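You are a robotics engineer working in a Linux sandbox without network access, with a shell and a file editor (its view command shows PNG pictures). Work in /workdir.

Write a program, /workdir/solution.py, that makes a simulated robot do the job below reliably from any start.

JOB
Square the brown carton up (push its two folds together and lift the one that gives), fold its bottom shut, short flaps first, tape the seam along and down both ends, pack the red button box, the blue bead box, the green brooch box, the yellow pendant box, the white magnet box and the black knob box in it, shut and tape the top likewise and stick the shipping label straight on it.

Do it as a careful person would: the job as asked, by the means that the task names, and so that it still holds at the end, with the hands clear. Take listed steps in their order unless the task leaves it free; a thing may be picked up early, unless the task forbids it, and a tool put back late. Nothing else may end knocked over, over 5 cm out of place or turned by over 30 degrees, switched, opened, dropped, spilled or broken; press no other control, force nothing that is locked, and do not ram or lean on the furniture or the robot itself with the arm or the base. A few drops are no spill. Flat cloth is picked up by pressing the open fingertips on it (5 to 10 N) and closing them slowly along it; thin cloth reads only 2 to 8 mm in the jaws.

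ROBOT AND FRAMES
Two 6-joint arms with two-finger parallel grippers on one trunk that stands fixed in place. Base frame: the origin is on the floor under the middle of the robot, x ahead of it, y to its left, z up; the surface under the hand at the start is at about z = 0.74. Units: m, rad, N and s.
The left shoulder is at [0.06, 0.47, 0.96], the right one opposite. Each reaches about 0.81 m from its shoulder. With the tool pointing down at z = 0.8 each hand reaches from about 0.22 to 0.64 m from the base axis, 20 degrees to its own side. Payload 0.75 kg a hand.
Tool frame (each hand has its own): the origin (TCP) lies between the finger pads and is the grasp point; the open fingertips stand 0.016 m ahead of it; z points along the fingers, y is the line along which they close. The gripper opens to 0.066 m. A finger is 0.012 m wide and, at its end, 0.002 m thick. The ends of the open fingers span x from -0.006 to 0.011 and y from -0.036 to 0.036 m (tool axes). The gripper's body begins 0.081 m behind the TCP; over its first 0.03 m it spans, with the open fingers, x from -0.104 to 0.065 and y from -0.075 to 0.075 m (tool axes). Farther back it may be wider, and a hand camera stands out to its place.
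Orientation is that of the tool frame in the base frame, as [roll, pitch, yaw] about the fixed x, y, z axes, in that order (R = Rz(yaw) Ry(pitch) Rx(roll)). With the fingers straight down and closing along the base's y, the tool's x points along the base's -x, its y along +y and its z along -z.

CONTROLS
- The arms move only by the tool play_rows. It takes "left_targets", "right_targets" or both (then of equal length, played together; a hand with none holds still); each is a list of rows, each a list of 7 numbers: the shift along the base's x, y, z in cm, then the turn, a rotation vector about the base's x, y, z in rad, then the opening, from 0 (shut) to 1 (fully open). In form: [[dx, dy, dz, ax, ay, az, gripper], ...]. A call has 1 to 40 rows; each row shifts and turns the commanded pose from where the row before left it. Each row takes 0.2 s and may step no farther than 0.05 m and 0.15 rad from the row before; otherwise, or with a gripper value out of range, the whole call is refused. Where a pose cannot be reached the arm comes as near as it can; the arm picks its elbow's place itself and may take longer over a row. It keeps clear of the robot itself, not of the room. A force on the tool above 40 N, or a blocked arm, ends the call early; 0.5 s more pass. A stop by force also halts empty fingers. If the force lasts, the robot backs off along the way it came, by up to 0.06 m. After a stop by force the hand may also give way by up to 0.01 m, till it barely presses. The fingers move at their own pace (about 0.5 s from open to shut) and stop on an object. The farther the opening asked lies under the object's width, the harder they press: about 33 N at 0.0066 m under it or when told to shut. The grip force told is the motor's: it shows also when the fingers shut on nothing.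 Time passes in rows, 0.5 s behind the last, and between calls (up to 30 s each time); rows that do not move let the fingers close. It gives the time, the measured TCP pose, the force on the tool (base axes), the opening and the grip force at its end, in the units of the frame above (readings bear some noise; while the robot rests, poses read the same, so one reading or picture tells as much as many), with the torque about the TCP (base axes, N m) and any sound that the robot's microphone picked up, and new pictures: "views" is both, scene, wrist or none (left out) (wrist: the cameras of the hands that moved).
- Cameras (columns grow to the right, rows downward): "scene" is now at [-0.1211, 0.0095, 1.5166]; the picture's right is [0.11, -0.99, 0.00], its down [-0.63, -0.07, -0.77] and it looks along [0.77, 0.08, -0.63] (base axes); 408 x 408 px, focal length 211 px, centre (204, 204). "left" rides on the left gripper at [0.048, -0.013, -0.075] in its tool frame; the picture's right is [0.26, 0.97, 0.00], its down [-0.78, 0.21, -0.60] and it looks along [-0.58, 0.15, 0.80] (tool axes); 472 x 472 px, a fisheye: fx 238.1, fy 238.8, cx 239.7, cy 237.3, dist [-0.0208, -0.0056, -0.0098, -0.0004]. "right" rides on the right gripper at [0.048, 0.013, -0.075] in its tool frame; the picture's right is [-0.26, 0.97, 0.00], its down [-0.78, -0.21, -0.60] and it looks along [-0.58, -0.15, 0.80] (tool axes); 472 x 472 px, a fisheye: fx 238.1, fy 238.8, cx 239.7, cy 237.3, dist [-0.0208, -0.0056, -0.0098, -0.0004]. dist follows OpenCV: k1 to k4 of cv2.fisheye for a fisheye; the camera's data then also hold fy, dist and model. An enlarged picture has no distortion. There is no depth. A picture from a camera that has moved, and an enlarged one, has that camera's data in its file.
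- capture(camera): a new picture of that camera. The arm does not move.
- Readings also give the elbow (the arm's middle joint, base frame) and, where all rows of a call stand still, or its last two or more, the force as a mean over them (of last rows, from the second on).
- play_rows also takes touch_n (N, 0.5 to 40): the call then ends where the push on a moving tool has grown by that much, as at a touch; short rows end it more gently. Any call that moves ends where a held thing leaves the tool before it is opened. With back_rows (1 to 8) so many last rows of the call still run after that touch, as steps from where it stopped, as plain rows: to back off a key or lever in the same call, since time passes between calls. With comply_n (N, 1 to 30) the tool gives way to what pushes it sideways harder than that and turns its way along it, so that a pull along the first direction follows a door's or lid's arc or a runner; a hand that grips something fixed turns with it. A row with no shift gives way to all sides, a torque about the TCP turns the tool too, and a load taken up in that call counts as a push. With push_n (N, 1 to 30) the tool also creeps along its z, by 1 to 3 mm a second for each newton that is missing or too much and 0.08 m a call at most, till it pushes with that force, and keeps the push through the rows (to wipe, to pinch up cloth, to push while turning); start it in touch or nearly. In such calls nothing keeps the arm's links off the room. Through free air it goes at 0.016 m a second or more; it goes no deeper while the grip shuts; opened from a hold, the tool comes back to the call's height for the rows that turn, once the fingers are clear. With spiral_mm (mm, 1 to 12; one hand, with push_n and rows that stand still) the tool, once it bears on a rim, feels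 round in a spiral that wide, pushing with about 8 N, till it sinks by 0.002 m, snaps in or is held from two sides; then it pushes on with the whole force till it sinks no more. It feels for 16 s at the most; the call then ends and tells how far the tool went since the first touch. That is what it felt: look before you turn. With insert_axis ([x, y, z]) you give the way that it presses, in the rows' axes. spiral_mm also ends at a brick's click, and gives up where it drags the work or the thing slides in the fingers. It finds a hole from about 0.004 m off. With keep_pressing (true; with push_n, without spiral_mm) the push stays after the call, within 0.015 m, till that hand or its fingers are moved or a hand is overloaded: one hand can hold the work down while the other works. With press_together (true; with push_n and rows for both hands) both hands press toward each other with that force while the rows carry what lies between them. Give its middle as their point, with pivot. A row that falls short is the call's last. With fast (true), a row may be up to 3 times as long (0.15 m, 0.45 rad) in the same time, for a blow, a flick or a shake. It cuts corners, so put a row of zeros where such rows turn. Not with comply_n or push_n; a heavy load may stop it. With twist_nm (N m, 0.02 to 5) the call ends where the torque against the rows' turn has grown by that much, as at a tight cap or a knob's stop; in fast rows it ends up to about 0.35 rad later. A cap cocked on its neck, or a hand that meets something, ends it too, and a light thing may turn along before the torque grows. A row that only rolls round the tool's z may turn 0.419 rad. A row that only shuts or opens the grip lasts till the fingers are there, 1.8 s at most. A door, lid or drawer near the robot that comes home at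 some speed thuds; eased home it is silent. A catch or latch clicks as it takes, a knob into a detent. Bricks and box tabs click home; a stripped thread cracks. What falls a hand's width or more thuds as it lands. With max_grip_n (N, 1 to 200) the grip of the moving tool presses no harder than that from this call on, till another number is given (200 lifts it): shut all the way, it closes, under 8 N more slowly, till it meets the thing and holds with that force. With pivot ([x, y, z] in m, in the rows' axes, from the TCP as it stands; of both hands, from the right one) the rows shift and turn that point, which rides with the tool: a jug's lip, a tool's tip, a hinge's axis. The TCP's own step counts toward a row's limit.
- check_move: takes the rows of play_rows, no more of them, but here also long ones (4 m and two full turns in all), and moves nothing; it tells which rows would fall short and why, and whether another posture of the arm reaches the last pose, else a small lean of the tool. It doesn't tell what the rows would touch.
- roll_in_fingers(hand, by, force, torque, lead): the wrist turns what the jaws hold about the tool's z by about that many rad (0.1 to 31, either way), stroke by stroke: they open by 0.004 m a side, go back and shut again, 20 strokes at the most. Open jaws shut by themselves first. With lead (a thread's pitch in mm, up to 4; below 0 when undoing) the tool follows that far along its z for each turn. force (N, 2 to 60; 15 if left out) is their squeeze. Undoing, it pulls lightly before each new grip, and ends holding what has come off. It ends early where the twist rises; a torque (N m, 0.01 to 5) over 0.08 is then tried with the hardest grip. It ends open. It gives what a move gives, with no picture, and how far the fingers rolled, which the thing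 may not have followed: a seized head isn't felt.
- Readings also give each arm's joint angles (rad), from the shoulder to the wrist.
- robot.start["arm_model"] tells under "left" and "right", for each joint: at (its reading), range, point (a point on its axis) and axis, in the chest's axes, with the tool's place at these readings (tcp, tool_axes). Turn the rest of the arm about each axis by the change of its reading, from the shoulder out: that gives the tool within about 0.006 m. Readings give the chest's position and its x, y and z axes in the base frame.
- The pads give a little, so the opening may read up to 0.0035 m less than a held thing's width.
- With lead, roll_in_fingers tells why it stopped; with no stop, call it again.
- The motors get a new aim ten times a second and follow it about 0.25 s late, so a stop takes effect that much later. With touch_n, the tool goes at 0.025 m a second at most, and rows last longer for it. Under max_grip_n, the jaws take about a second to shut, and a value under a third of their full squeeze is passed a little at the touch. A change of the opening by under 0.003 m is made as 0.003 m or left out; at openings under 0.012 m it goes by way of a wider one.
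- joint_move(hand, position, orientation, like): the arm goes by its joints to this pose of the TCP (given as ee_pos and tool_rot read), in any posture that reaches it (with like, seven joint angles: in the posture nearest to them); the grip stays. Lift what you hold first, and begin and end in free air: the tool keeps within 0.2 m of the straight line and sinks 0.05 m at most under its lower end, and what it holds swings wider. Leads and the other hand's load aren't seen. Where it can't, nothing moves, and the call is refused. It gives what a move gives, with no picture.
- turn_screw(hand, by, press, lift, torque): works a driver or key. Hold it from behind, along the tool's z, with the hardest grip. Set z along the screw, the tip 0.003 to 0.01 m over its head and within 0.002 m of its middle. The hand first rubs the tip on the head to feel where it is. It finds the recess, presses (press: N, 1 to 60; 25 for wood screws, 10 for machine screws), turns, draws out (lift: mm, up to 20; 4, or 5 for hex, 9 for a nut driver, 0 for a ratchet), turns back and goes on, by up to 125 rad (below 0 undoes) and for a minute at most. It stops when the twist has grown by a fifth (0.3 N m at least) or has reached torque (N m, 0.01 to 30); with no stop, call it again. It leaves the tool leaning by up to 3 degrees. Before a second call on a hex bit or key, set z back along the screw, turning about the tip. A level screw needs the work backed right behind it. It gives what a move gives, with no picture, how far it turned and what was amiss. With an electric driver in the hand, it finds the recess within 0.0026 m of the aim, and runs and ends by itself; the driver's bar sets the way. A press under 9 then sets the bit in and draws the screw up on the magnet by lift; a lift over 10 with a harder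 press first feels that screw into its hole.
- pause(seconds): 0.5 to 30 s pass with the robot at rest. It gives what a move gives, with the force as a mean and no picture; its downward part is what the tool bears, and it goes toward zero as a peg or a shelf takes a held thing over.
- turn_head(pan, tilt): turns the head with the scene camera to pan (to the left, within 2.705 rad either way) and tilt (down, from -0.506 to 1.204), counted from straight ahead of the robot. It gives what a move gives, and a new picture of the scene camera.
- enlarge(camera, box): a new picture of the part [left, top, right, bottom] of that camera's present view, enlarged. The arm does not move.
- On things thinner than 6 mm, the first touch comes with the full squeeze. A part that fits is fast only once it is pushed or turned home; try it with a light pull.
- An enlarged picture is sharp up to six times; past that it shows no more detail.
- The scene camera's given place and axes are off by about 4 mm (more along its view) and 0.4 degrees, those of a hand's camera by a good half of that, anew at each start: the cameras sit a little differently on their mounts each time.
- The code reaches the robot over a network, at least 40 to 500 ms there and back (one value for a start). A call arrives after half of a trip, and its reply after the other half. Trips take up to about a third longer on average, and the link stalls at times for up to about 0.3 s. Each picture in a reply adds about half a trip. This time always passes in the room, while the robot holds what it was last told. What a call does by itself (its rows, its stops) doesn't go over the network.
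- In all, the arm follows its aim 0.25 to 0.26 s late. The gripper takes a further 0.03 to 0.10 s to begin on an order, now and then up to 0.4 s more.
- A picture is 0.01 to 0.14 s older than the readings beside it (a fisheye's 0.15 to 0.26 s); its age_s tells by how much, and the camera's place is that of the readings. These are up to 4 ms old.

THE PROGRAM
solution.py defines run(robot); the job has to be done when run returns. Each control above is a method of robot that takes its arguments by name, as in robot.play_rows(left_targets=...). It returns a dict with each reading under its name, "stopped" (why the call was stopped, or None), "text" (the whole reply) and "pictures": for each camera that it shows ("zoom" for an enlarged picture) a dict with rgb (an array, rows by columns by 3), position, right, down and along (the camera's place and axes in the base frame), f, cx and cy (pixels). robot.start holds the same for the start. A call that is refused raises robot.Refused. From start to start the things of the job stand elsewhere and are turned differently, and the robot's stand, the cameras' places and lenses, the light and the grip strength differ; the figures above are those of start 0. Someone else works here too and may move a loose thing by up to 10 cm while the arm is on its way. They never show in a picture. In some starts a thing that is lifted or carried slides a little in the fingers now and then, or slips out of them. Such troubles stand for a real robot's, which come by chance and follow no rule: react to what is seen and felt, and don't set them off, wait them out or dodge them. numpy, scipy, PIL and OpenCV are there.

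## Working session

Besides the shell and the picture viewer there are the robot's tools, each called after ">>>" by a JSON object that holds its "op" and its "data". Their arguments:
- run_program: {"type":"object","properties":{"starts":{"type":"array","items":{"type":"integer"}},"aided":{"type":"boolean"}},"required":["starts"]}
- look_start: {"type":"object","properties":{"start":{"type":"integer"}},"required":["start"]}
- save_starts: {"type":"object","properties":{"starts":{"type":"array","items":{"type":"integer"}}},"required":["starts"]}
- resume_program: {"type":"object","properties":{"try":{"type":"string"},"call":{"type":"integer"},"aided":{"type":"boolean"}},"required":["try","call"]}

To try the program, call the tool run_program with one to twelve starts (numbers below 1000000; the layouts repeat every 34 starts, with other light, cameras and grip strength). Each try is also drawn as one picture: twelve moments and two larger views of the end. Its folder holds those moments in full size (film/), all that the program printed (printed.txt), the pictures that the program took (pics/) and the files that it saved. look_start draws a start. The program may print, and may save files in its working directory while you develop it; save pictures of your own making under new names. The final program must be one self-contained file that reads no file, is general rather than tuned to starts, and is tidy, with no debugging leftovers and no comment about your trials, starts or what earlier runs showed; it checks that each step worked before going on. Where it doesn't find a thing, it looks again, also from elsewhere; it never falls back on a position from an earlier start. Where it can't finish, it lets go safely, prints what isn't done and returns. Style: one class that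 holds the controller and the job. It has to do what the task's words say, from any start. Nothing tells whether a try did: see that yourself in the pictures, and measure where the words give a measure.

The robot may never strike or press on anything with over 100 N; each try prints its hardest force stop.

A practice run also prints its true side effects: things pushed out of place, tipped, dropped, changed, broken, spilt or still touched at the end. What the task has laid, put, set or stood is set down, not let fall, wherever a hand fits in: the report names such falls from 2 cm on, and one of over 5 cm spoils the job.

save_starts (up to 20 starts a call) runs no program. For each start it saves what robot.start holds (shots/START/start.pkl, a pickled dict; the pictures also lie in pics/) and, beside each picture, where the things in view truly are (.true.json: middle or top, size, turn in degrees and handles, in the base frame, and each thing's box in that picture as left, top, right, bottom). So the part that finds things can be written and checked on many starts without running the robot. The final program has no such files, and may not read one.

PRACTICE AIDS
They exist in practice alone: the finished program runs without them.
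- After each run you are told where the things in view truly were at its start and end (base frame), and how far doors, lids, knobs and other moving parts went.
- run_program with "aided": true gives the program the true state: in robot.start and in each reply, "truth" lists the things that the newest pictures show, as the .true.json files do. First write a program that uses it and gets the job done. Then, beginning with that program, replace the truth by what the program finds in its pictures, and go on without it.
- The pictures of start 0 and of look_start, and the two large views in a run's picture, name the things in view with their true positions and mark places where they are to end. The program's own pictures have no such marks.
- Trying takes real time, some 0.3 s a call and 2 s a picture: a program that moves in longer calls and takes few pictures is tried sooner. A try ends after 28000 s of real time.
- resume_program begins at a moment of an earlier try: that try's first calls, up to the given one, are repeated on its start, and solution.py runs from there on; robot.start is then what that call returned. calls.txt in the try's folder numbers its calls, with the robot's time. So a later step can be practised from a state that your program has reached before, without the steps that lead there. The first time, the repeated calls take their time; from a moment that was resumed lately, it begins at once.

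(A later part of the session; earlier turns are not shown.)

```bash
cd /workdir && sed -n 420,840p src/f_job.py
```

```text
    def press_on_wall(self, along, height, tilt, twist, give):
        """Twist the roller onto an end wall till the arm gives by so much; returns the twist that this takes."""
        arm, roller = self.arms[RIGHT], self.held_gun.origin + self.held_gun.axes @ GUN_ROLLER
        for _ in range(3):
            self.roll((along, height, tilt, 0, twist))
            position, tool = self.pose(RIGHT)
            lack = give - abs((arm.position - position + (arm.axes - tool) @ roller) @ level_axes(self.carton.phi)[0])
            if lack < 0.001:
                break
            twist += np.sign(along) * min(4, 700 * lack)
        return twist

    def on_top(self, along, aside, height):
        u, v = level_axes(self.carton.phi)
        return self.carton.centre + along * u + aside * v + (RIM[self.carton.stance] + 0.003 + height) * UP

    def hold_top(self, along, aside, heading, lean, opening=1):
        tool = aim(self.carton.phi + heading, lean)
        self.travel(left=tip(self.on_top(along, aside, 0.08), tool, opening))
        self.arrive(left=tip(self.on_top(along, aside, 0.06), tool, opening))
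        self.push(left=tip(self.on_top(along, aside, -0.011), tool, opening), step=0.008)

    def let_go_of_top(self):
        self.move(left=[(self.arms[LEFT].position + 0.05 * UP, None, None),
                        tip(self.on_top(0.02, 0.15, 0.09), aim(self.carton.phi + 120, 35), 1)])

    def lay_tape(self):
        """Roll one strip up the far end, along the seam and down the near end, and tear it off.

        The left hand holds the carton down, always out of the gun's way. Tape is heard to rip
        off the roll as it is laid, and to snap where it is cut."""
        self.fetch_gun()
        self.settle_gun()
        self.approach_carton(lambda: (None, self.roller_at(-0.15, 0.03, -8, -0.07)))
        if not self.carton_at(self.spot, TAPING_HEADING, 2):
            raise RuntimeError('the carton has left its place')
        self.find_held_gun()
        self.hold_top(0.07, 0, 180, 30)
        self.carton = changed(self.carton, flaps=[90] * 4)
        self.move(right=[self.roller_at(-0.135, -0.02, -8, -0.01), self.roller_at(-0.135, -0.06, -8)], step=0.015)
        self.move(right=self.roller_at(-0.127, -0.049, -8), step=0.004)
        self.heard = ''
        twist = self.press_on_wall(-0.088, -0.045, -8, 0, 0.024)
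        self.roll((-0.088, -0.032, -8, 0, twist))
        started, self.heard = 'rip' in self.heard, ''
        self.roll((-0.088, -0.004, -8, 0, twist), (-0.09, 0.022, -8))
        self.move(right=self.roller_at(-0.097, 0.018, -8))
        snug = self.width(RIGHT)
        self.roll((-0.097, -0.018, -10, -0.005), (-0.01, -0.018, -12, -0.005))
        # Pressed down, the gun twists and prises the jaws apart, and its roller runs ahead by as much.
        end = 0.093 - 9 * np.clip(self.width(RIGHT) - snug, 0, 0.003)
        self.let_go_of_top()
        self.hold_top(-0.055, 0.057, 102, 47, 0)
        self.roll((0.05, -0.018, -12, -0.005), (end, -0.018, -5, -0.005))
        self.move(right=[self.roller_at(end, 0.018, -5)] + [self.roller_at(0.105, 0.018, t) for t in (15, 35, 59)])
        self.let_go_of_top()
        with suppress(RuntimeError):
            self.find_held_gun()
        self.find_carton()
        self.hold_top(-0.03, 0.01, 120, 35)
        self.arrive(right=[self.roller_at(0.128, 0.015, 59), self.roller_at(0.128, -0.024, 59)], step=0.008)
        twist = self.press_on_wall(0.109, -0.032, 57, 10, 0.016)
        self.roll((0.109, -0.04, 57, 0, twist))
        whole = 'snap' not in self.heard
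        self.roll((0.109, -0.056, 57, 0, twist))
        self.move(right=[self.roller_at(*place) for place in (
            (0.116, -0.054, 57), (0.133, -0.048, 56, -0.03), (0.145, -0.035, 52, -0.09), (0.135, 0.04, 30, -0.13),
            (0.05, 0.1, 0, -0.15))], step=0.015)
        self.let_go_of_top()
        self.travel(right=self.gun_swing()[1])
        self.find_carton()
        if not (started and whole and self.tape_is_on()):
            raise RuntimeError('the tape does not cover the seam and both ends')

    # ------------------------------------------------------------ turning the carton over

    def roll_over(self, spot, depth, height, overhang, hold_at, **outcome):
        """Lift the carton by its end walls and tip it a quarter turn toward the robot, onto a spot.

        Depth and height include the open flaps, which put its middle `overhang` behind that of the walls.
        The hands turn only till the carton tips on by itself."""
        def fingers(angle, off, lift=0.0):
            t = min(1, angle / 50)
            facing = rot_z((self.carton.phi - 90) * (1 - t))
            start = self.carton.centre + overhang * level_axes(self.carton.phi)[1]
            behind = t * (depth * cos(max(angle, 50)) + height * (1 - sin(max(angle, 50)))) / 2
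            middle = (start + t * (spot - start)
                      + vec(behind, 0, TABLE + (depth * sin(angle) + height * cos(angle)) / 2 + lift))
            return [tip(middle + facing @ rot_y(-angle) @ vec(hold_at[0], s * (0.11 + off), hold_at[1]),
                        facing @ rot_y(45 - min(angle, 55)) @ aim(-90 * s, 35, -90 * s), 0) for s in (1, -1)]

        self.approach_carton(lambda: fingers(0, 0.05, 0.04))
        self.arrive(*fingers(0, 0.02))
        self.push(*fingers(0, -0.008), step=0.008, hold=1)
        try:
            self.push_both([fingers(angle, -0.008, 0.015) for angle in (0, 15, 30, 45, 55)])
            self.push_both([fingers(angle, -0.008, (75 - angle) / 5000) for angle in (60, 70, 80, 90)], step=0.008)
            self.move_both([fingers(90, 0.025), fingers(90, 0.06, 0.06)])
        finally:
            self.carton = changed(self.carton, phi=90, **outcome)
        self.find_carton(slack=0.04)

    def lay_on_side(self):
        if self.carton.stance == INVERTED:
            self.shift_carton(self.spot, 90)
            self.roll_over(self.spot, WIDTH, HEIGHT + FLAP + CARD, 0, (0.03, 0.026),
                           stance=LYING, centre=self.spot - vec(FLAP / 2, 0, 0))

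    def set_upright(self):
        if self.carton.stance == LYING:
            self.roll_over(self.packing_spot, HEIGHT + FLAP + CARD, WIDTH, FLAP / 2, (-0.004, 0.045),
                           stance=UPRIGHT, centre=self.packing_spot, flaps=[0] * 4)

    # ------------------------------------------------------------ packing

    def spread_flaps(self):
        """Bend the long flaps outward to make room for the hand."""
        def fingers(angle, radius, off=0.0):
            return [tip(self.on_flap(flap, -angle, radius, -2 * CARD - off), aim(self.carton.phi + heading, 30), 0)
                    for flap, heading in ((FAR_FLAP, 180), (NEAR_FLAP, 0))]

        self.shift_carton(self.packing_spot, 90)
        self.approach_carton(lambda: fingers(0, 0.12, 0.018))
        self.arrive(*fingers(0, 0.055, 0.018))
        self.push_both([fingers(angle, 0.055 - angle / 9000) for angle in np.linspace(0, 85, 7)])
        self.move_both([fingers(60, 0.05), fingers(34, 0.05, 0.005), fingers(20, 0.05, 0.02), fingers(0, 0.12, 0.018)])
        self.carton = changed(self.carton, flaps=[-33, 0, -33, 0])
        self.step_aside(LEFT, RIGHT)
        self.find_carton(flap_slack=35)
        if max(self.carton.flaps[NEAR_FLAP], self.carton.flaps[FAR_FLAP]) > -20:
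            raise RuntimeError('the long flaps do not stay spread')

    def way_to_box(self, box, heading):
        """Waypoints down to a grip on a box that leans as near a heading as there is room for, or None."""
        headings = sorted((abs(wrap(heading_of(side) - heading - 90)) + 200 * abs(side[2]), heading_of(side) - 90)
                          for side in (*axes_of(box).T, *-axes_of(box).T) if abs(side[2]) < 0.6)
        obstacles, best, best_fitness = self.obstacles(but=box), None, 0
        for slant, (lean, aside), (_, toward) in product(
                (0, 0.5, 1), ((20, 0), (5, 0), (40, 0), (20, 20), (20, -20)), headings):
            tool = aim(toward, lean) @ rot_x(aside)
            out = unit((1 - slant) * UP - slant * tool[:, 2])
            way = [(box.centre + 0.011 * UP + distance * out, tool, 1) for distance in (0.12, 0.07, 0.035, 0.015, 0)]
            fitness = min(self.fitness(LEFT, waypoint, obstacles) for waypoint in way)
            if fitness > 0.7:
                return way
            if fitness > best_fitness:
                best, best_fitness = way, fitness
        return best

    def pick_box(self, box, heading):
        def way():
            if not (waypoints := self.way_to_box(box, heading)):
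                raise RuntimeError(f'the hand cannot get at the {box.name}')
            return waypoints

        box.lost_at = box.centre
        self.approach(box, LEFT, lambda: way()[1])
        high, _, near, _, grip = way()
        self.arrive(left=near)
        self.move(left=grip, step=0.006)
        self.grip(LEFT, 0, force=15)
        self.check_held(box)
        position, tool = self.pose(LEFT)
        box.lost_at, box.home = None, box.home or (position, tool)
        self.held_box, self.arms[LEFT].load = box, placed(blocks_of(box), -position @ tool, tool.T)
        self.move(left=(high[0], None, None))
        self.check_held(box)

    def check_held(self, box):
        if not 0.028 < self.width(LEFT) < 0.058:
            raise RuntimeError(f'the {box.name} is not in the hand')

    def let_go_of_box(self, opening):
        self.held_box, self.arms[LEFT].load = None, []
        self.grip(LEFT, opening)

    def put_box_back(self):
        position, tool = self.held_box.home
        self.travel(left=(position + 0.07 * UP, tool, None))
        self.push(left=(position + 0.004 * UP, None, None))
        self.held_box.lost_at = position
        self.let_go_of_box(1)
        self.move(left=(position + 0.1 * UP, None, None))

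    def in_carton(self, box):
        """The box as the carton's frame has it, or None if it lies outside."""
        box = placed_thing(box, -self.carton.centre @ rot_z(self.carton.phi), -self.carton.phi)
        return box if (np.abs(box.centre[:2]) < (LENGTH / 2, WIDTH / 2)).all() else None

    def note_packed(self, box):
        self.packed.append(self.in_carton(box))
        self.boxes = [other for other in self.boxes if other.name != box.name]

    def filling(self, slot):
        """How high a place in the carton is filled; of two places as high, the more evenly filled is less."""
        heights = [z for box in self.packed for x, y, z in skin(blocks_of(box), 0.006)
                   if max(abs(x - COLUMN * slot[0]), abs(y + ROW * slot[1])) < 0.024]
        return round((max(heights, default=TABLE) - TABLE) / 0.02), -len(heights)

    def retake_box(self, box, heading):
        """Take up a box that has slipped into the carton; if the hand cannot, the box stays there."""
        try:
            self.pick_box(box, heading)
        except RuntimeError:
            self.free_hands()
            self.find_carton()
        if not self.held_box:
            self.find_fallen(box, LEFT)
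            if self.in_carton(box):
                print(f'The {box.name} slipped into the carton and lies there as it fell.')
                self.note_packed(box)

    def fetch_box(self, heading):
        """Take the first box that the hand can get at; the carton is slid aside if it leaves no room."""
        for box in (box for box in self.boxes if box.lost_at is not None):
            self.find_fallen(box, LEFT)
            if self.in_carton(box):
                return self.retake_box(box, heading)
        self.shift_carton(self.packing_spot, 90, 2.5)
        if not any(self.way_to_box(box, heading) for box in self.boxes):
            self.shift_carton(vec(self.packing_spot[0], *self.spot[1:]), 90)
        self.pick_box(next((box for box in self.boxes if self.way_to_box(box, heading)), self.boxes[0]), heading)

    def stow_box(self, column, row):
        """Set the held box down in the carton; in the end places it leans so that the hand clears the short flap."""
        def slot(rise, high=False):
            u, v = level_axes(self.carton.phi)
            leaning = turned(np.radians((11 if high else 22) * column) * v)
            tool = aim(self.carton.phi - 180 + 90 * row, 5 if high and row < 0 else 20)
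            place = (self.carton.centre + COLUMN * column * u + (ROW - 0.003 * (rise > 0)) * row * v
                     + (TABLE + 0.038 + 0.0077 * abs(column)) * UP)
            return place + rise * (UP - 0.16 * column * u), leaning @ tool, None

        self.approach_carton(lambda: (slot(0.175, high=True), None))
        self.arrive(left=slot(0.08))
        for rise in (0.03, 0.015, 0):
            self.push(left=slot(rise))
            if self.pose(LEFT)[0][2] > slot(rise)[0][2] + 0.012:
                break
        self.check_held(self.held_box)
        floor = TABLE + 2 * CARD + self.pose(LEFT)[0][2] - slot(0)[0][2]
        self.note_packed(resting(loose(self.held_box.name, slot(0)[0], self.carton.phi), floor))
        self.let_go_of_box(0.88)
        self.move(left=[slot(0.06), slot(0.175, high=True)], step=0.02)

    def pack_box(self):
        waiting, (column, row) = len(self.boxes), min(SLOTS, key=self.filling)
        for _ in range(4):
            if len(self.boxes) < max(waiting, 1):
                return
            if not self.held_box:
                self.fetch_box(45 * row - 45)
            if self.held_box and self.carton_at(self.packing_spot, 90, 2.5):
                self.stow_box(column, row)
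            elif self.held_box:
                self.put_box_back()
        raise RuntimeError('a box does not get into the carton')

    def straighten_flaps(self):
        """Bring both long flaps upright; the right hand keeps hold of the far one."""
        def fingers(spread, height, opening):
            u, v = level_axes(self.carton.phi)
            return [(self.carton.centre + s * (0.015 + height / 2) * u + (RIM[self.carton.stance] + height) * UP
                     - s * (WIDTH / 2 - 0.052 * spread * sin(self.carton.flaps[flap])) * v,
                     aim(self.carton.phi + 90 + 90 * s, 30), opening) for s, flap in ((1, NEAR_FLAP), (-1, FAR_FLAP))]

        self.shift_carton(self.spot if self.carton.stance == INVERTED else self.packing_spot, 90, 1.7)
        self.approach_carton(lambda: fingers(1, 0.13, 0.85))
        self.arrive(*fingers(1, 0.1, 0.85))
        self.push_both([fingers(1, 0.053, 0.85), fingers(0.55, 0.051, 0.4), fingers(0, 0.05, 0)], step=0.01)
        for hand in SIDE:
            self.pinch_card(hand)
        self.grip(LEFT, 0.7)
        self.move(left=fingers(0.2, 0.13, 0.7)[0])
        self.find_carton(flaps=list(self.carton.flaps * vec(0.4, 1, 0, 1)), flap_slack=15)

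    # ------------------------------------------------------------ labelling

    @staticmethod
    def at_label_corner(centre, phi, back=0.0, opening=0.0):
        tool = aim(phi + 70, 78, 90)
        return centre + rot_z(phi) @ vec(-0.052, -0.03, 0) - back * tool[:, 2], tool, opening

    def fetch_label(self):
        """Pinch the label by a free corner and pull it off its feeder."""
        def corner(out, up, *more):
            return self.at_label_corner(self.label.centre + rot_z(self.label.phi) @ vec(-out, 0, up), self.label.phi, *more)

        self.shift_carton(vec(0.415, *self.spot[1:]), TAPING_HEADING)
        self.approach(self.label, RIGHT, lambda: corner(0, 0.01, 0.07, 0.3))
        self.arrive(right=corner(0, 0, 0.04, 0.3))
        self.arrive(right=corner(0, 0, 0, 0.3), step=0.01)
        self.grip(RIGHT, 0)
        self.move(right=[corner(0.04, 0.012), corner(0.07, 0.07)], step=0.01)
        self.move(right=corner(0.04, 0.17))
        if fit_loose(self.scene_look(self.label.centre, 0.15), self.label, 0.004):
            raise RuntimeError('the label stays on its feeder')
        self.arms[RIGHT].load = [block((-0.01, -0.001, 0), (0.01, 0.001, 0.02))]

    def lay_label(self):
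        """Lay the label lengthwise on the top, far end first, and hold it down while the fingers leave it."""
        def over_carton(along, height):
            return self.at_label_corner(self.on_top(along, LABEL_ASIDE, height), self.carton.phi - 180)

        if self.arms[RIGHT].load:
            self.approach_carton(lambda: (None, over_carton(-0.01, 0.13)))
            self.arrive(right=over_carton(-0.01, 0.07))
            self.move(right=[over_carton(-0.008, 0.04), over_carton(0, 0.008)], step=0.006)
            self.arms[RIGHT].load = []
            spot = self.on_top(-0.02, LABEL_ASIDE, 0)
            self.travel(left=self.dabbing(spot, 0.05))
            self.push(left=self.dabbing(spot, -0.008), step=0.008)
            self.withdraw(RIGHT, 0.2, 0.04)
            self.move(right=(self.arms[RIGHT].position + 0.08 * UP, None, None))
            self.move(left=self.dabbing(spot, 0.05))

    def dabbing(self, point, height):
        return tip(point + height * UP, aim(self.carton.phi + 120, 30), 0)

    def label_on_top(self):
        self.step_aside(LEFT, RIGHT)
        self.find_carton()
        expected = loose(LABEL, self.on_top(0, LABEL_ASIDE, 0), self.carton.phi)
        label = fit_loose(self.scene_look(expected.centre, 0.16), expected, 0.07)
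        if not label:
            raise RuntimeError('the label is not on the carton')
        return label

    def dab_label(self):
        label = self.label_on_top()
        spots = [label.centre + rot_z(label.phi) @ vec(along, aside, 0)
                 for along, aside in ((0.015, 0), (0.042, 0.022), (0.042, -0.022), (-0.042, -0.022), (-0.042, 0.022))]
        self.travel(left=self.dabbing(spots[0], 0.05))
        for spot in spots:
            self.push(left=[self.dabbing(spot, height) for height in (0.02, -0.008, -0.008, 0.02)], step=0.01)
        self.move(left=self.dabbing(spots[-1], 0.05))
        if abs(wrap(self.label_on_top().phi - self.carton.phi, 180)) > 8:
            raise RuntimeError('the label sits crooked')

    # ------------------------------------------------------------ the job

    def way_out(self, hand):
        """Up, unless an empty hand gets much clearer of the things by drawing back along its fingers."""
        arm, obstacles = self.arms[hand], self.obstacles()
        up, back = (sum(self.fitness(hand, (arm.position + distance * way, arm.axes, arm.opening), obstacles, 0.015)
                        for distance in (0.03, 0.06, 0.09)) for way in (UP, -arm.axes[:, 2]))
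        return -arm.axes[:, 2] if back > up + 0.8 and not arm.load else UP

    def free_hands(self):
        """Lift the hands off their work; they keep what they still carry."""
        for hand, arm in self.arms.items():
            with suppress(RuntimeError):
                self.push(**{hand: (*self.pose(hand), None)})
            if self.width(hand) < 0.015 and (self.held_box if hand == LEFT else self.held_gun):
                self.note_loss(hand)
            with suppress(RuntimeError):
                if not arm.load:
                    self.grip(hand, min(1, self.width(hand) / FULL_OPENING + 0.3))
            for shift in (0.09 * self.way_out(hand), 0.08 * arm.laden * self.inward(hand)):
                with suppress(RuntimeError):
                    self.move(**{hand: (arm.position + shift, None, None)}, step=0.015)
        for hand in SIDE:
            with suppress(RuntimeError):
                self.step_aside(hand)

    def note_loss(self, hand):
        if hand == LEFT:
            self.held_box.lost_at = self.pose(hand)[0]
            self.held_box, self.arms[hand].load = None, []
        else:
            self.gun.lost_at = self.pose(hand)[0]
            self.note_held_gun(None)

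    def attempt(self, action, tries=4):
        """Do an action; after a mishap free the hands, see how the carton stands now and try again."""
        for tries_left in reversed(range(tries)):
            before = self.carton
            try:
                return action()
            except RuntimeError:
                self.free_hands()
                if not tries_left:
                    raise
            if before:
                self.seek_carton(self.carton, before)

    def steps(self):
        """Each part of the job with its actions."""
        shutting, taping = [self.fold_flaps, self.shut_end], [self.lay_tape, self.return_gun]
        return [('find the things', [self.calibrate, self.survey]),
                ('square the carton up', [self.square_up]),
                ('fold the bottom shut', [self.stand_up, *shutting]),
                ('tape the bottom', taping),
                ('turn the carton over', [self.lay_on_side, self.set_upright, self.spread_flaps]),
                ('pack all the boxes', [self.pack_box] * len(BOXES)),
                ('fold the top shut', shutting),
                ('tape the top', taping),
                ('stick the label on', [self.fetch_label, self.lay_label, self.dab_label])]

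    def put_things_back(self):
        if self.held_gun:
            self.return_gun()
        if self.held_box:
            self.put_box_back()

    def do_job(self):
        steps = self.steps()
        try:
            while steps:
                for action in steps[0][1]:
                    self.attempt(action)
                del steps[0]
        except (RuntimeError, self.robot.Refused) as error:
            print(f'Stopped: {error}. Not done: {"; ".join(name for name, _ in steps)}.')
            with suppress(RuntimeError, self.robot.Refused):
                self.attempt(self.put_things_back)
```

```bash
cd /workdir && cat src/d_ctl.py src/e_look.py
```

```text
# ---------------------------------------------------------------- the controller and the job

class CartonPacker:
    """Moves the arms, keeps track of the things and does the job; a step that fails raises RuntimeError."""

    def __init__(self, robot):
        self.robot, self.reading = robot, robot.start
        self.errors = np.zeros(len(ERROR_SPREAD))
        self.drawn = {hand: SimpleNamespace(side=side, shoulder=vec(0.06, 0.47 * side, 0.96))
                      for hand, side in SIDE.items()}
        self.arms = {hand: changed(arm, offset=np.zeros(6), opening=1.0, laden=False, load=[])
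                     for hand, arm in self.drawn.items()}
        for hand in SIDE:
            self.take_over(hand)
        self.heard = ''
        self.head = self.spot = self.packing_spot = self.carton = self.label = None
        self.gun = self.gun_home = self.held_gun = self.held_box = None
        self.boxes, self.packed = [], []

    # ------------------------------------------------------------ moving

    def read_joints(self, hand):
        """Joint angles as read; the pose tells them more finely than their own readings do."""
        coarse = np.array(self.reading[hand + '_joint angles'])[[0, 1, 3, 4, 5, 6]]
        axes = Rotation.from_euler('xyz', self.reading[hand + '_tool_rot']).as_matrix()
        fine = inverse(self.drawn[hand], np.array(self.reading[hand + '_ee_pos']), axes, coarse)
        return coarse if fine is None else fine

    def joints(self, hand):
        return self.read_joints(hand) + self.arms[hand].offset

    def pose(self, hand):
        return forward(self.arms[hand], self.joints(hand))

    def width(self, hand):
        return self.reading[hand + '_grip_width']

    def short_by(self, hand):
        return norm(self.pose(hand)[0] - self.arms[hand].position)

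    def inward(self, hand):
        return unit((self.arms[hand].shoulder - self.pose(hand)[0]) * vec(1, 1, 0))

    def take_over(self, hand):
        """Go on from where the hand is, as the robot does at the start and after a stop."""
        arm = self.arms[hand]
        arm.q, arm.drift = self.joints(hand), np.zeros(6)
        arm.position, arm.axes = forward(arm, arm.q)
        arm.command = command_for(arm, arm.q, arm.drift)

    def play(self, paths, touching=(), **options):
        """Run a list of (joint angles, opening) for each hand. What a hand in free air is left
        short of its goal is added to its next move; a touching hand keeps pressing instead."""
        paths = self.eased(paths)
        for first in range(0, max(map(len, paths.values())), 40):
            rows = {hand + '_targets': [self.next_row(self.arms[hand], *step) for step in path[first:first + 40]]
                    for hand, path in paths.items()}
            self.reading = self.robot.play_rows(**rows, **options)
            self.heard += ' '.join(line for line in self.reading['text'].split('\n') if 'heard' in line)
            if self.reading['stopped']:
                for hand in paths:
                    self.take_over(hand)
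                raise RuntimeError(self.reading['stopped'])
        for hand in paths:
            arm = self.arms[hand]
            arm.position, arm.axes = forward(arm, arm.q)
            if hand not in touching:
                arm.q = self.joints(hand)
                arm.command = command_for(arm, arm.q, arm.drift)

    def eased(self, paths):
        """The paths with more rows wherever a joint would jump, as it does near a straight wrist."""
        joints = {hand: np.array([self.arms[hand].q] + [q for q, _ in path]) for hand, path in paths.items()}
        parts = 1 + (np.abs(np.diff(np.hstack(list(joints.values())), axis=0)).max(1) / 0.25).astype(int)
        return {hand: [(q, path[i][1]) for i, count in enumerate(parts)
                       for q in np.linspace(*joints[hand][i:i + 2], count + 1)[1:]] for hand, path in paths.items()}

    @staticmethod
    def next_row(arm, q, opening):
        arm.drift = np.clip(arm.drift + (q - arm.q) / 0.002, -1, 1)
        arm.q, arm.opening = q, float(np.clip(opening, 0, 1))
        position, axes = command_for(arm, q, arm.drift)
        shift, turn = position - arm.command[0], turn_of(axes @ arm.command[1].T)
        shift, turn = shift / max(1, norm(shift) / 0.0495), turn / max(1, norm(turn) / 0.148)
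        arm.command = arm.command[0] + shift, turned(turn) @ arm.command[1]
        return [*map(float, 100 * shift), *map(float, turn), arm.opening]

    def move(self, left=None, right=None, step=0.025, turn=0.09, hold=0, touching=(), **options):
        """Move the hands in step along straight lines, each to one waypoint or through a list of them."""
        routes = listed(left, right)
        last = {hand: (arm.position, arm.axes, arm.opening) for hand, arm in self.arms.items()}
        paths = {hand: [(self.arms[hand].q, None)] for hand in routes}
        for i in range(max(map(len, routes.values()))):
            goals = {hand: [old if new is None else new for new, old in zip(route[min(i, len(route) - 1)], last[hand])]
                     for hand, route in routes.items()}
            legs = {hand: (goal[0] - last[hand][0], turn_of(goal[1] @ last[hand][1].T), goal[2] - last[hand][2])
                    for hand, goal in goals.items()}
            count = max(int(max(norm(shift) / step, norm(swing) / turn)) + 1 for shift, swing, _ in legs.values())
            for (hand, (shift, swing, widening)), t in product(legs.items(), np.arange(1, count + 1) / count):
                position, axes, opening = last[hand]
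                q = inverse(self.arms[hand], position + t * shift, turned(t * swing) @ axes, paths[hand][-1][0])
                if not in_range(q):
                    raise RuntimeError(f'the {hand} hand cannot reach {goals[hand][0].round(2)}')
                paths[hand].append((q, opening + t * widening))
            last = goals
        self.play({hand: path[1:] + hold * path[-1:] for hand, path in paths.items()}, touching, **options)

    def push(self, left=None, right=None, step=0.012, **options):
        self.move(left, right, step=step, touching=tuple(SIDE), **options)

    def move_both(self, pairs, **options):
        self.move(*map(list, zip(*pairs)), **options)

    def push_both(self, pairs, **options):
        self.push(*map(list, zip(*pairs)), **options)

    def arrive(self, left=None, right=None, **options):
        """Move through free air, then take up what the hands are left short."""
        self.move(left, right, **options)
        short = {hand: (None, None, None) for hand in listed(left, right) if self.short_by(hand) > 0.002}
        if short:
            self.move(**short, hold=1)

    def grip(self, hand, opening, force=200):
        self.push(**{hand: (None, None, opening)}, hold=2 if opening else 4, max_grip_n=force)

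    def withdraw(self, hand, opening, distance=0.07):
        """Let go and draw back along the fingers."""
        arm = self.arms[hand]
        self.grip(hand, opening)
        self.move(**{hand: (arm.position - distance * arm.axes[:, 2], None, None)})

    def things(self, but=None):
        """The loose things that are known to lie about; the packed boxes go with the carton."""
        packed = [placed_thing(box, self.carton.centre, self.carton.phi) for box in self.packed]
        return [thing for thing in (*packed, *self.boxes, self.label, None if self.held_gun else self.gun)
                if thing and thing is not but and thing is not self.held_box and thing.lost_at is None]

    def obstacles(self, but=None):
        return sum(map(blocks_of, self.things(but)), ROOM + (carton_blocks(self.carton) if self.carton else []))

    def room_at(self, postures, obstacles):
        """How far the arms named are from the things and from the other arm at these joint angles."""
        bodies = {hand: arm_blocks(arm, postures.get(hand, arm.q), arm.opening, arm.load)
                  for hand, arm in self.arms.items()}
        return min(clearance(skin(bodies[hand]), obstacles + bodies[RIGHT if hand == LEFT else LEFT])
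                   for hand in postures)

    def joint_line(self, stops):
        """Postures, one for each row, on straight lines between postures."""
        for a, b in zip(stops, stops[1:]):
            poses = [[forward(self.arms[hand], q) for q in np.linspace(a[hand], b[hand], 9)] for hand in a]
            count = 1 + int(8 * max(max(norm(m[0] - n[0]) / 0.04, norm(turn_of(m[1] @ n[1].T)) / 0.135)
                                    for line in poses for m, n in zip(line, line[1:])))
            for t in np.arange(1, count + 1) / count:
                yield {hand: a[hand] + t * (b[hand] - a[hand]) for hand in a}

    def clear_route(self, first, goals):
        """The most direct of a few routes from postures to waypoints that keeps clear of everything."""
        def postures(poses, lift=0.0, aside=0.0):
            return {hand: inverse(self.arms[hand], pose[0] + vec(0, aside * SIDE[hand], lift), pose[1])
                    for hand, pose in poses.items()}

        starts = {hand: forward(self.arms[hand], q) for hand, q in first.items()}
        final, obstacles = postures(goals), self.obstacles()
        if not all(map(in_range, final.values())):
            raise RuntimeError('a hand cannot reach its place')
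        wanted = 0.9 * min(0.025, self.room_at(first, obstacles), self.room_at(final, obstacles))
        detours, routes = [[]], []
        for way in ((0.05,), (0.1,), (0.05, 0.08), (0.16,), (0.12, 0.1)):
            out, back = postures(starts, *way), postures(goals, *way)
            detours += [[back], [out], [out, back]]
        for detour in detours:
            if all(in_range(q) for stop in detour for q in stop.values()):
                route = list(self.joint_line([first, *detour, final]))
                rooms = np.minimum([self.room_at(stop, obstacles) for stop in route], 0.025)
                if rooms.min() >= max(wanted, 0.012):
                    return route
                routes.append((((0.025 - rooms) ** 2).sum(), route))
        return min(routes, key=lambda entry: entry[0])[1]

    def travel(self, left=None, right=None):
        """Move the hands by their joints and round obstacles, each to a waypoint or through a list of them."""
        routes = listed(left, right)
        stop, paths = {hand: self.arms[hand].q for hand in routes}, {hand: [] for hand in routes}
        for waypoints in zip(*routes.values()):
            for stop in self.clear_route(stop, dict(zip(routes, waypoints))):
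                for hand, (_, _, opening) in zip(routes, waypoints):
                    paths[hand].append((stop[hand], self.arms[hand].opening if opening is None else opening))
        self.play(paths)

    def ease_at(self, hand, position, axes):
        """1 for a pose well away from the joints' ends, full stretch and a straight wrist; down to 0."""
        q = inverse(self.arms[hand], position, axes)
        if not in_range(q):
            return 0
        return min(1, q[4] / 0.35, (q[2] - 0.5) / 0.3, *(q - JOINT_LOW) / 0.15, *(JOINT_HIGH - q) / 0.15)

    def fitness(self, hand, waypoint, obstacles, room=0.006):
        """1 for a waypoint that the arm reaches at ease with so much room round the gripper; down to 0."""
        position, axes, opening = waypoint
        ease = self.ease_at(hand, position, axes)
        return ease and np.clip(gap_between(placed(hand_blocks(opening), position, axes), obstacles) / room, 0, ease)

    def step_aside(self, *hands):
        """Take hands to the sides of the carton, out of the way of the view on it."""
        self.wait_at({hand: (vec(0.38, 0.02 + 0.27 * SIDE[hand], 1.02), aim(-60 * SIDE[hand], 20), None) for hand in hands})

    def park(self, *hands):
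        """Take hands off the table, out of the way of the view on all of it."""
        self.wait_at({hand: (vec(0.22, 0.56 * SIDE[hand], 1.03), aim(20 * SIDE[hand], 0), None) for hand in hands})

    def wait_at(self, places):
        if self.held_gun and RIGHT in places:
            places[RIGHT] = self.gun_swing()[1]
        self.travel(**places)

    # ------------------------------------------------------------ looking

    def scene_view(self, point, radius):
        """An enlarged picture of what lies within a radius of a point."""
        size = len(self.head.rgb)
        half = int(min(radius / norm(point - self.head.position) * self.head.focal[0], size / 2))
        column, row = np.clip(project(self.head, point)[0], half, size - half).astype(int).tolist()
        reply = self.robot.enlarge(camera='scene', box=[column - half, row - half, column + half, row + half])
        return true_scene_view(as_view(reply['pictures']['zoom']), self.errors)

    def hand_view(self, hand):
        self.reading = self.robot.pause(seconds=0.5)
        view = as_view(self.robot.capture(camera=hand)['pictures'][hand])
        return true_hand_view(changed(view, hand=hand, arm=self.drawn[hand], q=self.read_joints(hand)), self.errors)

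    def calibrate(self):
        self.park(LEFT, RIGHT)
        self.head = as_view(self.robot.turn_head(pan=0, tilt=0.85)['pictures']['scene'])
        hand_views = []
        for rise in (0.0, 0.015):
            tiles = [self.scene_view(vec(0.46, y, TABLE), 0.2) for y in (0.42, 0.14, -0.14, -0.42)]
            for x, left_y, right_y, z, heading, lean, roll in SURVEY_POSES:
                self.travel((vec(x, left_y, z + rise), aim(heading, lean, roll), 1),
                            (vec(x, right_y, z + rise), aim(-heading, lean, -roll), 1))
                hand_views += [self.hand_view(hand) for hand in SIDE]
            self.park(LEFT, RIGHT)
            errors, marks = find_errors(tiles, hand_views)
            if np.all((marks.reshape(-1, 2) >= 15).sum(0) >= 6):
                break
        else:
            raise RuntimeError('the cameras do not agree on the table')
        self.errors = errors
        for hand, arm in self.arms.items():
            own = errors[ARM_ERRORS[hand]]
            arm.offset, arm.shoulder, arm.q = own[:6], arm.shoulder + own[6:9], arm.q + own[:6]
            arm.position, arm.axes = forward(arm, arm.q)
            arm.command = command_for(arm, arm.q, arm.drift)


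    def scene_look(self, point, radius):
        arms = [part for hand, arm in self.arms.items()
                for part in arm_blocks(arm, self.joints(hand), self.width(hand) / FULL_OPENING, arm.load)]
        return with_edges(self.scene_view(point, radius), arms)

    def hand_look(self, hand):
        return with_edges(self.hand_view(hand), placed(hand_blocks(self.width(hand) / FULL_OPENING), *self.pose(hand)))

    def looks_for(self, thing, hand, slack, close):
        """One view after another in which to seek a thing, each with how far to search."""
        if close:
            yield (self.scene_look(thing.centre, 0.15) if thing.name == LABEL
                   else behind(self.hand_look(hand), [carton_shape(self.carton)])), 0.02
            self.park(hand)
        yield self.scene_look(thing.centre, 1.3 * slack + 0.05), slack
        self.park(LEFT, RIGHT)
        yield self.scene_look(thing.centre, 0.36), 0.3
        aside = SIDE[hand] * np.clip(SIDE[hand] * thing.centre[1], 0.15, 0.55)
        self.travel(**{hand: (vec(0.4, aside, 1.0), aim(0, 10), None)})
        yield self.hand_look(hand), 0.2

    def find(self, thing, hand, slack=0.13, close=False):
        """Bring the place of a box, the gun or the label up to date; the hand may be close to it already."""
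        for view, reach in self.looks_for(thing, hand, slack, close):
            found = fit_loose(view, thing, reach)
            if found:
                vars(thing).update(vars(found))
                return thing
        raise RuntimeError(f'the {thing.name} cannot be found')

    def find_fallen(self, thing, hand):
        """Seek a thing that has got away: under where that was felt, by the carton and where it lay before.

        It may have knocked the boxes on the board about, so those are looked up first."""
        places = [place * vec(1, 1, 0) + BOARD * UP for place in (thing.lost_at, self.carton.centre, thing.centre)]
        middle, slack = (places[0] + places[2]) / 2, norm(places[0] - places[2]) / 2 + 0.2
        self.park(LEFT, RIGHT)
        for box in (box for box in self.boxes if box.lost_at is None):
            vars(box).update(vars(fit_loose(self.scene_look(box.centre, 0.2), box, 0.11) or box))
        obstacles, known = self.obstacles(), [carton_shape(self.carton), *map(loose_shape, self.things())]
        looks = [(behind(self.scene_look(middle, slack + 0.05), known), middle, slack)]
        for place, enough in zip(places, (30, 20, 8)):
            heading = heading_of(place - self.arms[hand].shoulder)
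            for roll in (110, -110):
                tools = [aim(heading + aside, lean, roll) for lean, aside in product((15, 30, 45), (0, 30, -30))]
                self.travel(**{hand: max(((place - back * tool[:, 2], tool, 1) for tool, back in product(tools, (0.21, 0.28))),
                                         key=lambda waypoint: self.fitness(hand, waypoint, obstacles, 0.02))})
                looks.append((behind(self.hand_look(hand), known), place, 0.15))
            found = fit_fallen(looks, thing, obstacles)
            if found.quality > enough:
                return vars(thing).update(vars(found), lost_at=None)
        raise RuntimeError(f'the {thing.name} has slipped out and cannot be found')

    def approach(self, thing, hand, waypoint):
        """Travel to waypoint(), which goes by a thing's place, again if the thing is moved meanwhile."""
        for _ in range(4):
            before = changed(thing)
            self.travel(**{hand: waypoint()})
            if same_place(self.find(thing, hand, close=True), before):
                if norm(self.arms[hand].position - waypoint()[0]) > 0.02:
                    self.travel(**{hand: waypoint()})
                return
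        raise RuntimeError(f'the {thing.name} does not stay put')

    def find_carton(self, slack=0.02, theta_slack=0, flap_slack=0, **expected):
        """Look for the carton where and as it is expected, and farther off if that fits poorly."""
        self.carton = changed(self.carton, **expected)
        view = self.scene_look(self.carton.centre + 0.82 * UP, 0.25)
        fits = [fit_carton(view, self.carton, slack, theta_slack, flap_slack)]
        if fits[0].quality < 0.2:
            fits.append(fit_carton(view, self.carton, 0.13, theta_slack, flap_slack))
        if not self.accept_carton(fits):
            raise RuntimeError('the carton is not as expected')

    def accept_carton(self, fits):
        best = max(fits, key=lambda fit: fit.quality)
        if best.quality > 0.13:
            self.carton = best
        return self.carton is best

    def seek_carton(self, *guesses):
        """Look all round for a carton like one of the guesses, if need be from the hands too."""
        for hand in (None, LEFT, RIGHT):
            if hand:
                self.step_aside(hand)
            view = self.hand_look(hand) if hand else self.scene_look(guesses[0].centre + 0.8 * UP, 0.3)
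            fits = []
            for guess in guesses:
                loose, lying = min(guess.flaps) < 90, guess.stance == LYING
                skew = {LYING: 90, INVERTED: 30, UPRIGHT: 0}[guess.stance]
                fits.append(fit_carton(view, guess, 0.15, loose * skew, 50 * (loose and not lying)))
            if self.accept_carton(fits):
                return
        raise RuntimeError('the carton cannot be found')

    def approach_carton(self, waypoints):
        """Travel to waypoints(), which go by the carton's place, again if it is moved meanwhile."""
        for _ in range(3):
            self.travel(*waypoints())
            before = self.carton
            self.find_carton()
            if same_place(self.carton, before):
                return
        raise RuntimeError('the carton does not stay put')

    def find_held_gun(self):
        for _ in range(2):
            held = fit_held_gun(with_edges(self.hand_view(RIGHT), []), *self.pose(RIGHT))
            if held:
                return self.note_held_gun(held)
        raise RuntimeError('the tape gun does not show in the hand')

    def survey(self):
        def sought(name, hand, *place):
            return self.find(loose(name, vec(*place)), hand, 0.21)

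        self.boxes = [sought(name, LEFT, 0.44, 0.39, BOARD + BOX_HALF[2]) for name in BOXES]
        self.gun = sought(GUN, RIGHT, 0.45, -0.28, BOARD + GUN_HALF_HEIGHT)
        self.label = sought(LABEL, RIGHT, 0.45, -0.42, FEEDER)
        self.seek_carton(SimpleNamespace(stance=LYING, centre=vec(0.44, 0.02, 0), phi=90, theta=2, flaps=[0] * 4))

    def tape_is_on(self):
        """Whether the seam and the near end show the tape's colour, which has less blue than the card's."""
        path = ([(along, 0) for along in np.linspace(-0.095, 0.105, 30)]
                + [(0.109, height) for height in np.linspace(-0.004, -0.026, 8)])
        colours = colours_at(self.scene_view(self.on_top(0, 0, -0.02), 0.16), np.array(
            [[self.on_top(along, aside, height) for aside in (-0.055, 0.055, -0.006, 0, 0.006)] for along, height in path]))
        blue = colours[..., 2] / colours[..., 0]
        return (blue[:, 2:].mean(1) > 0.82 * blue[:, :2].mean(1)).sum() <= 2
```

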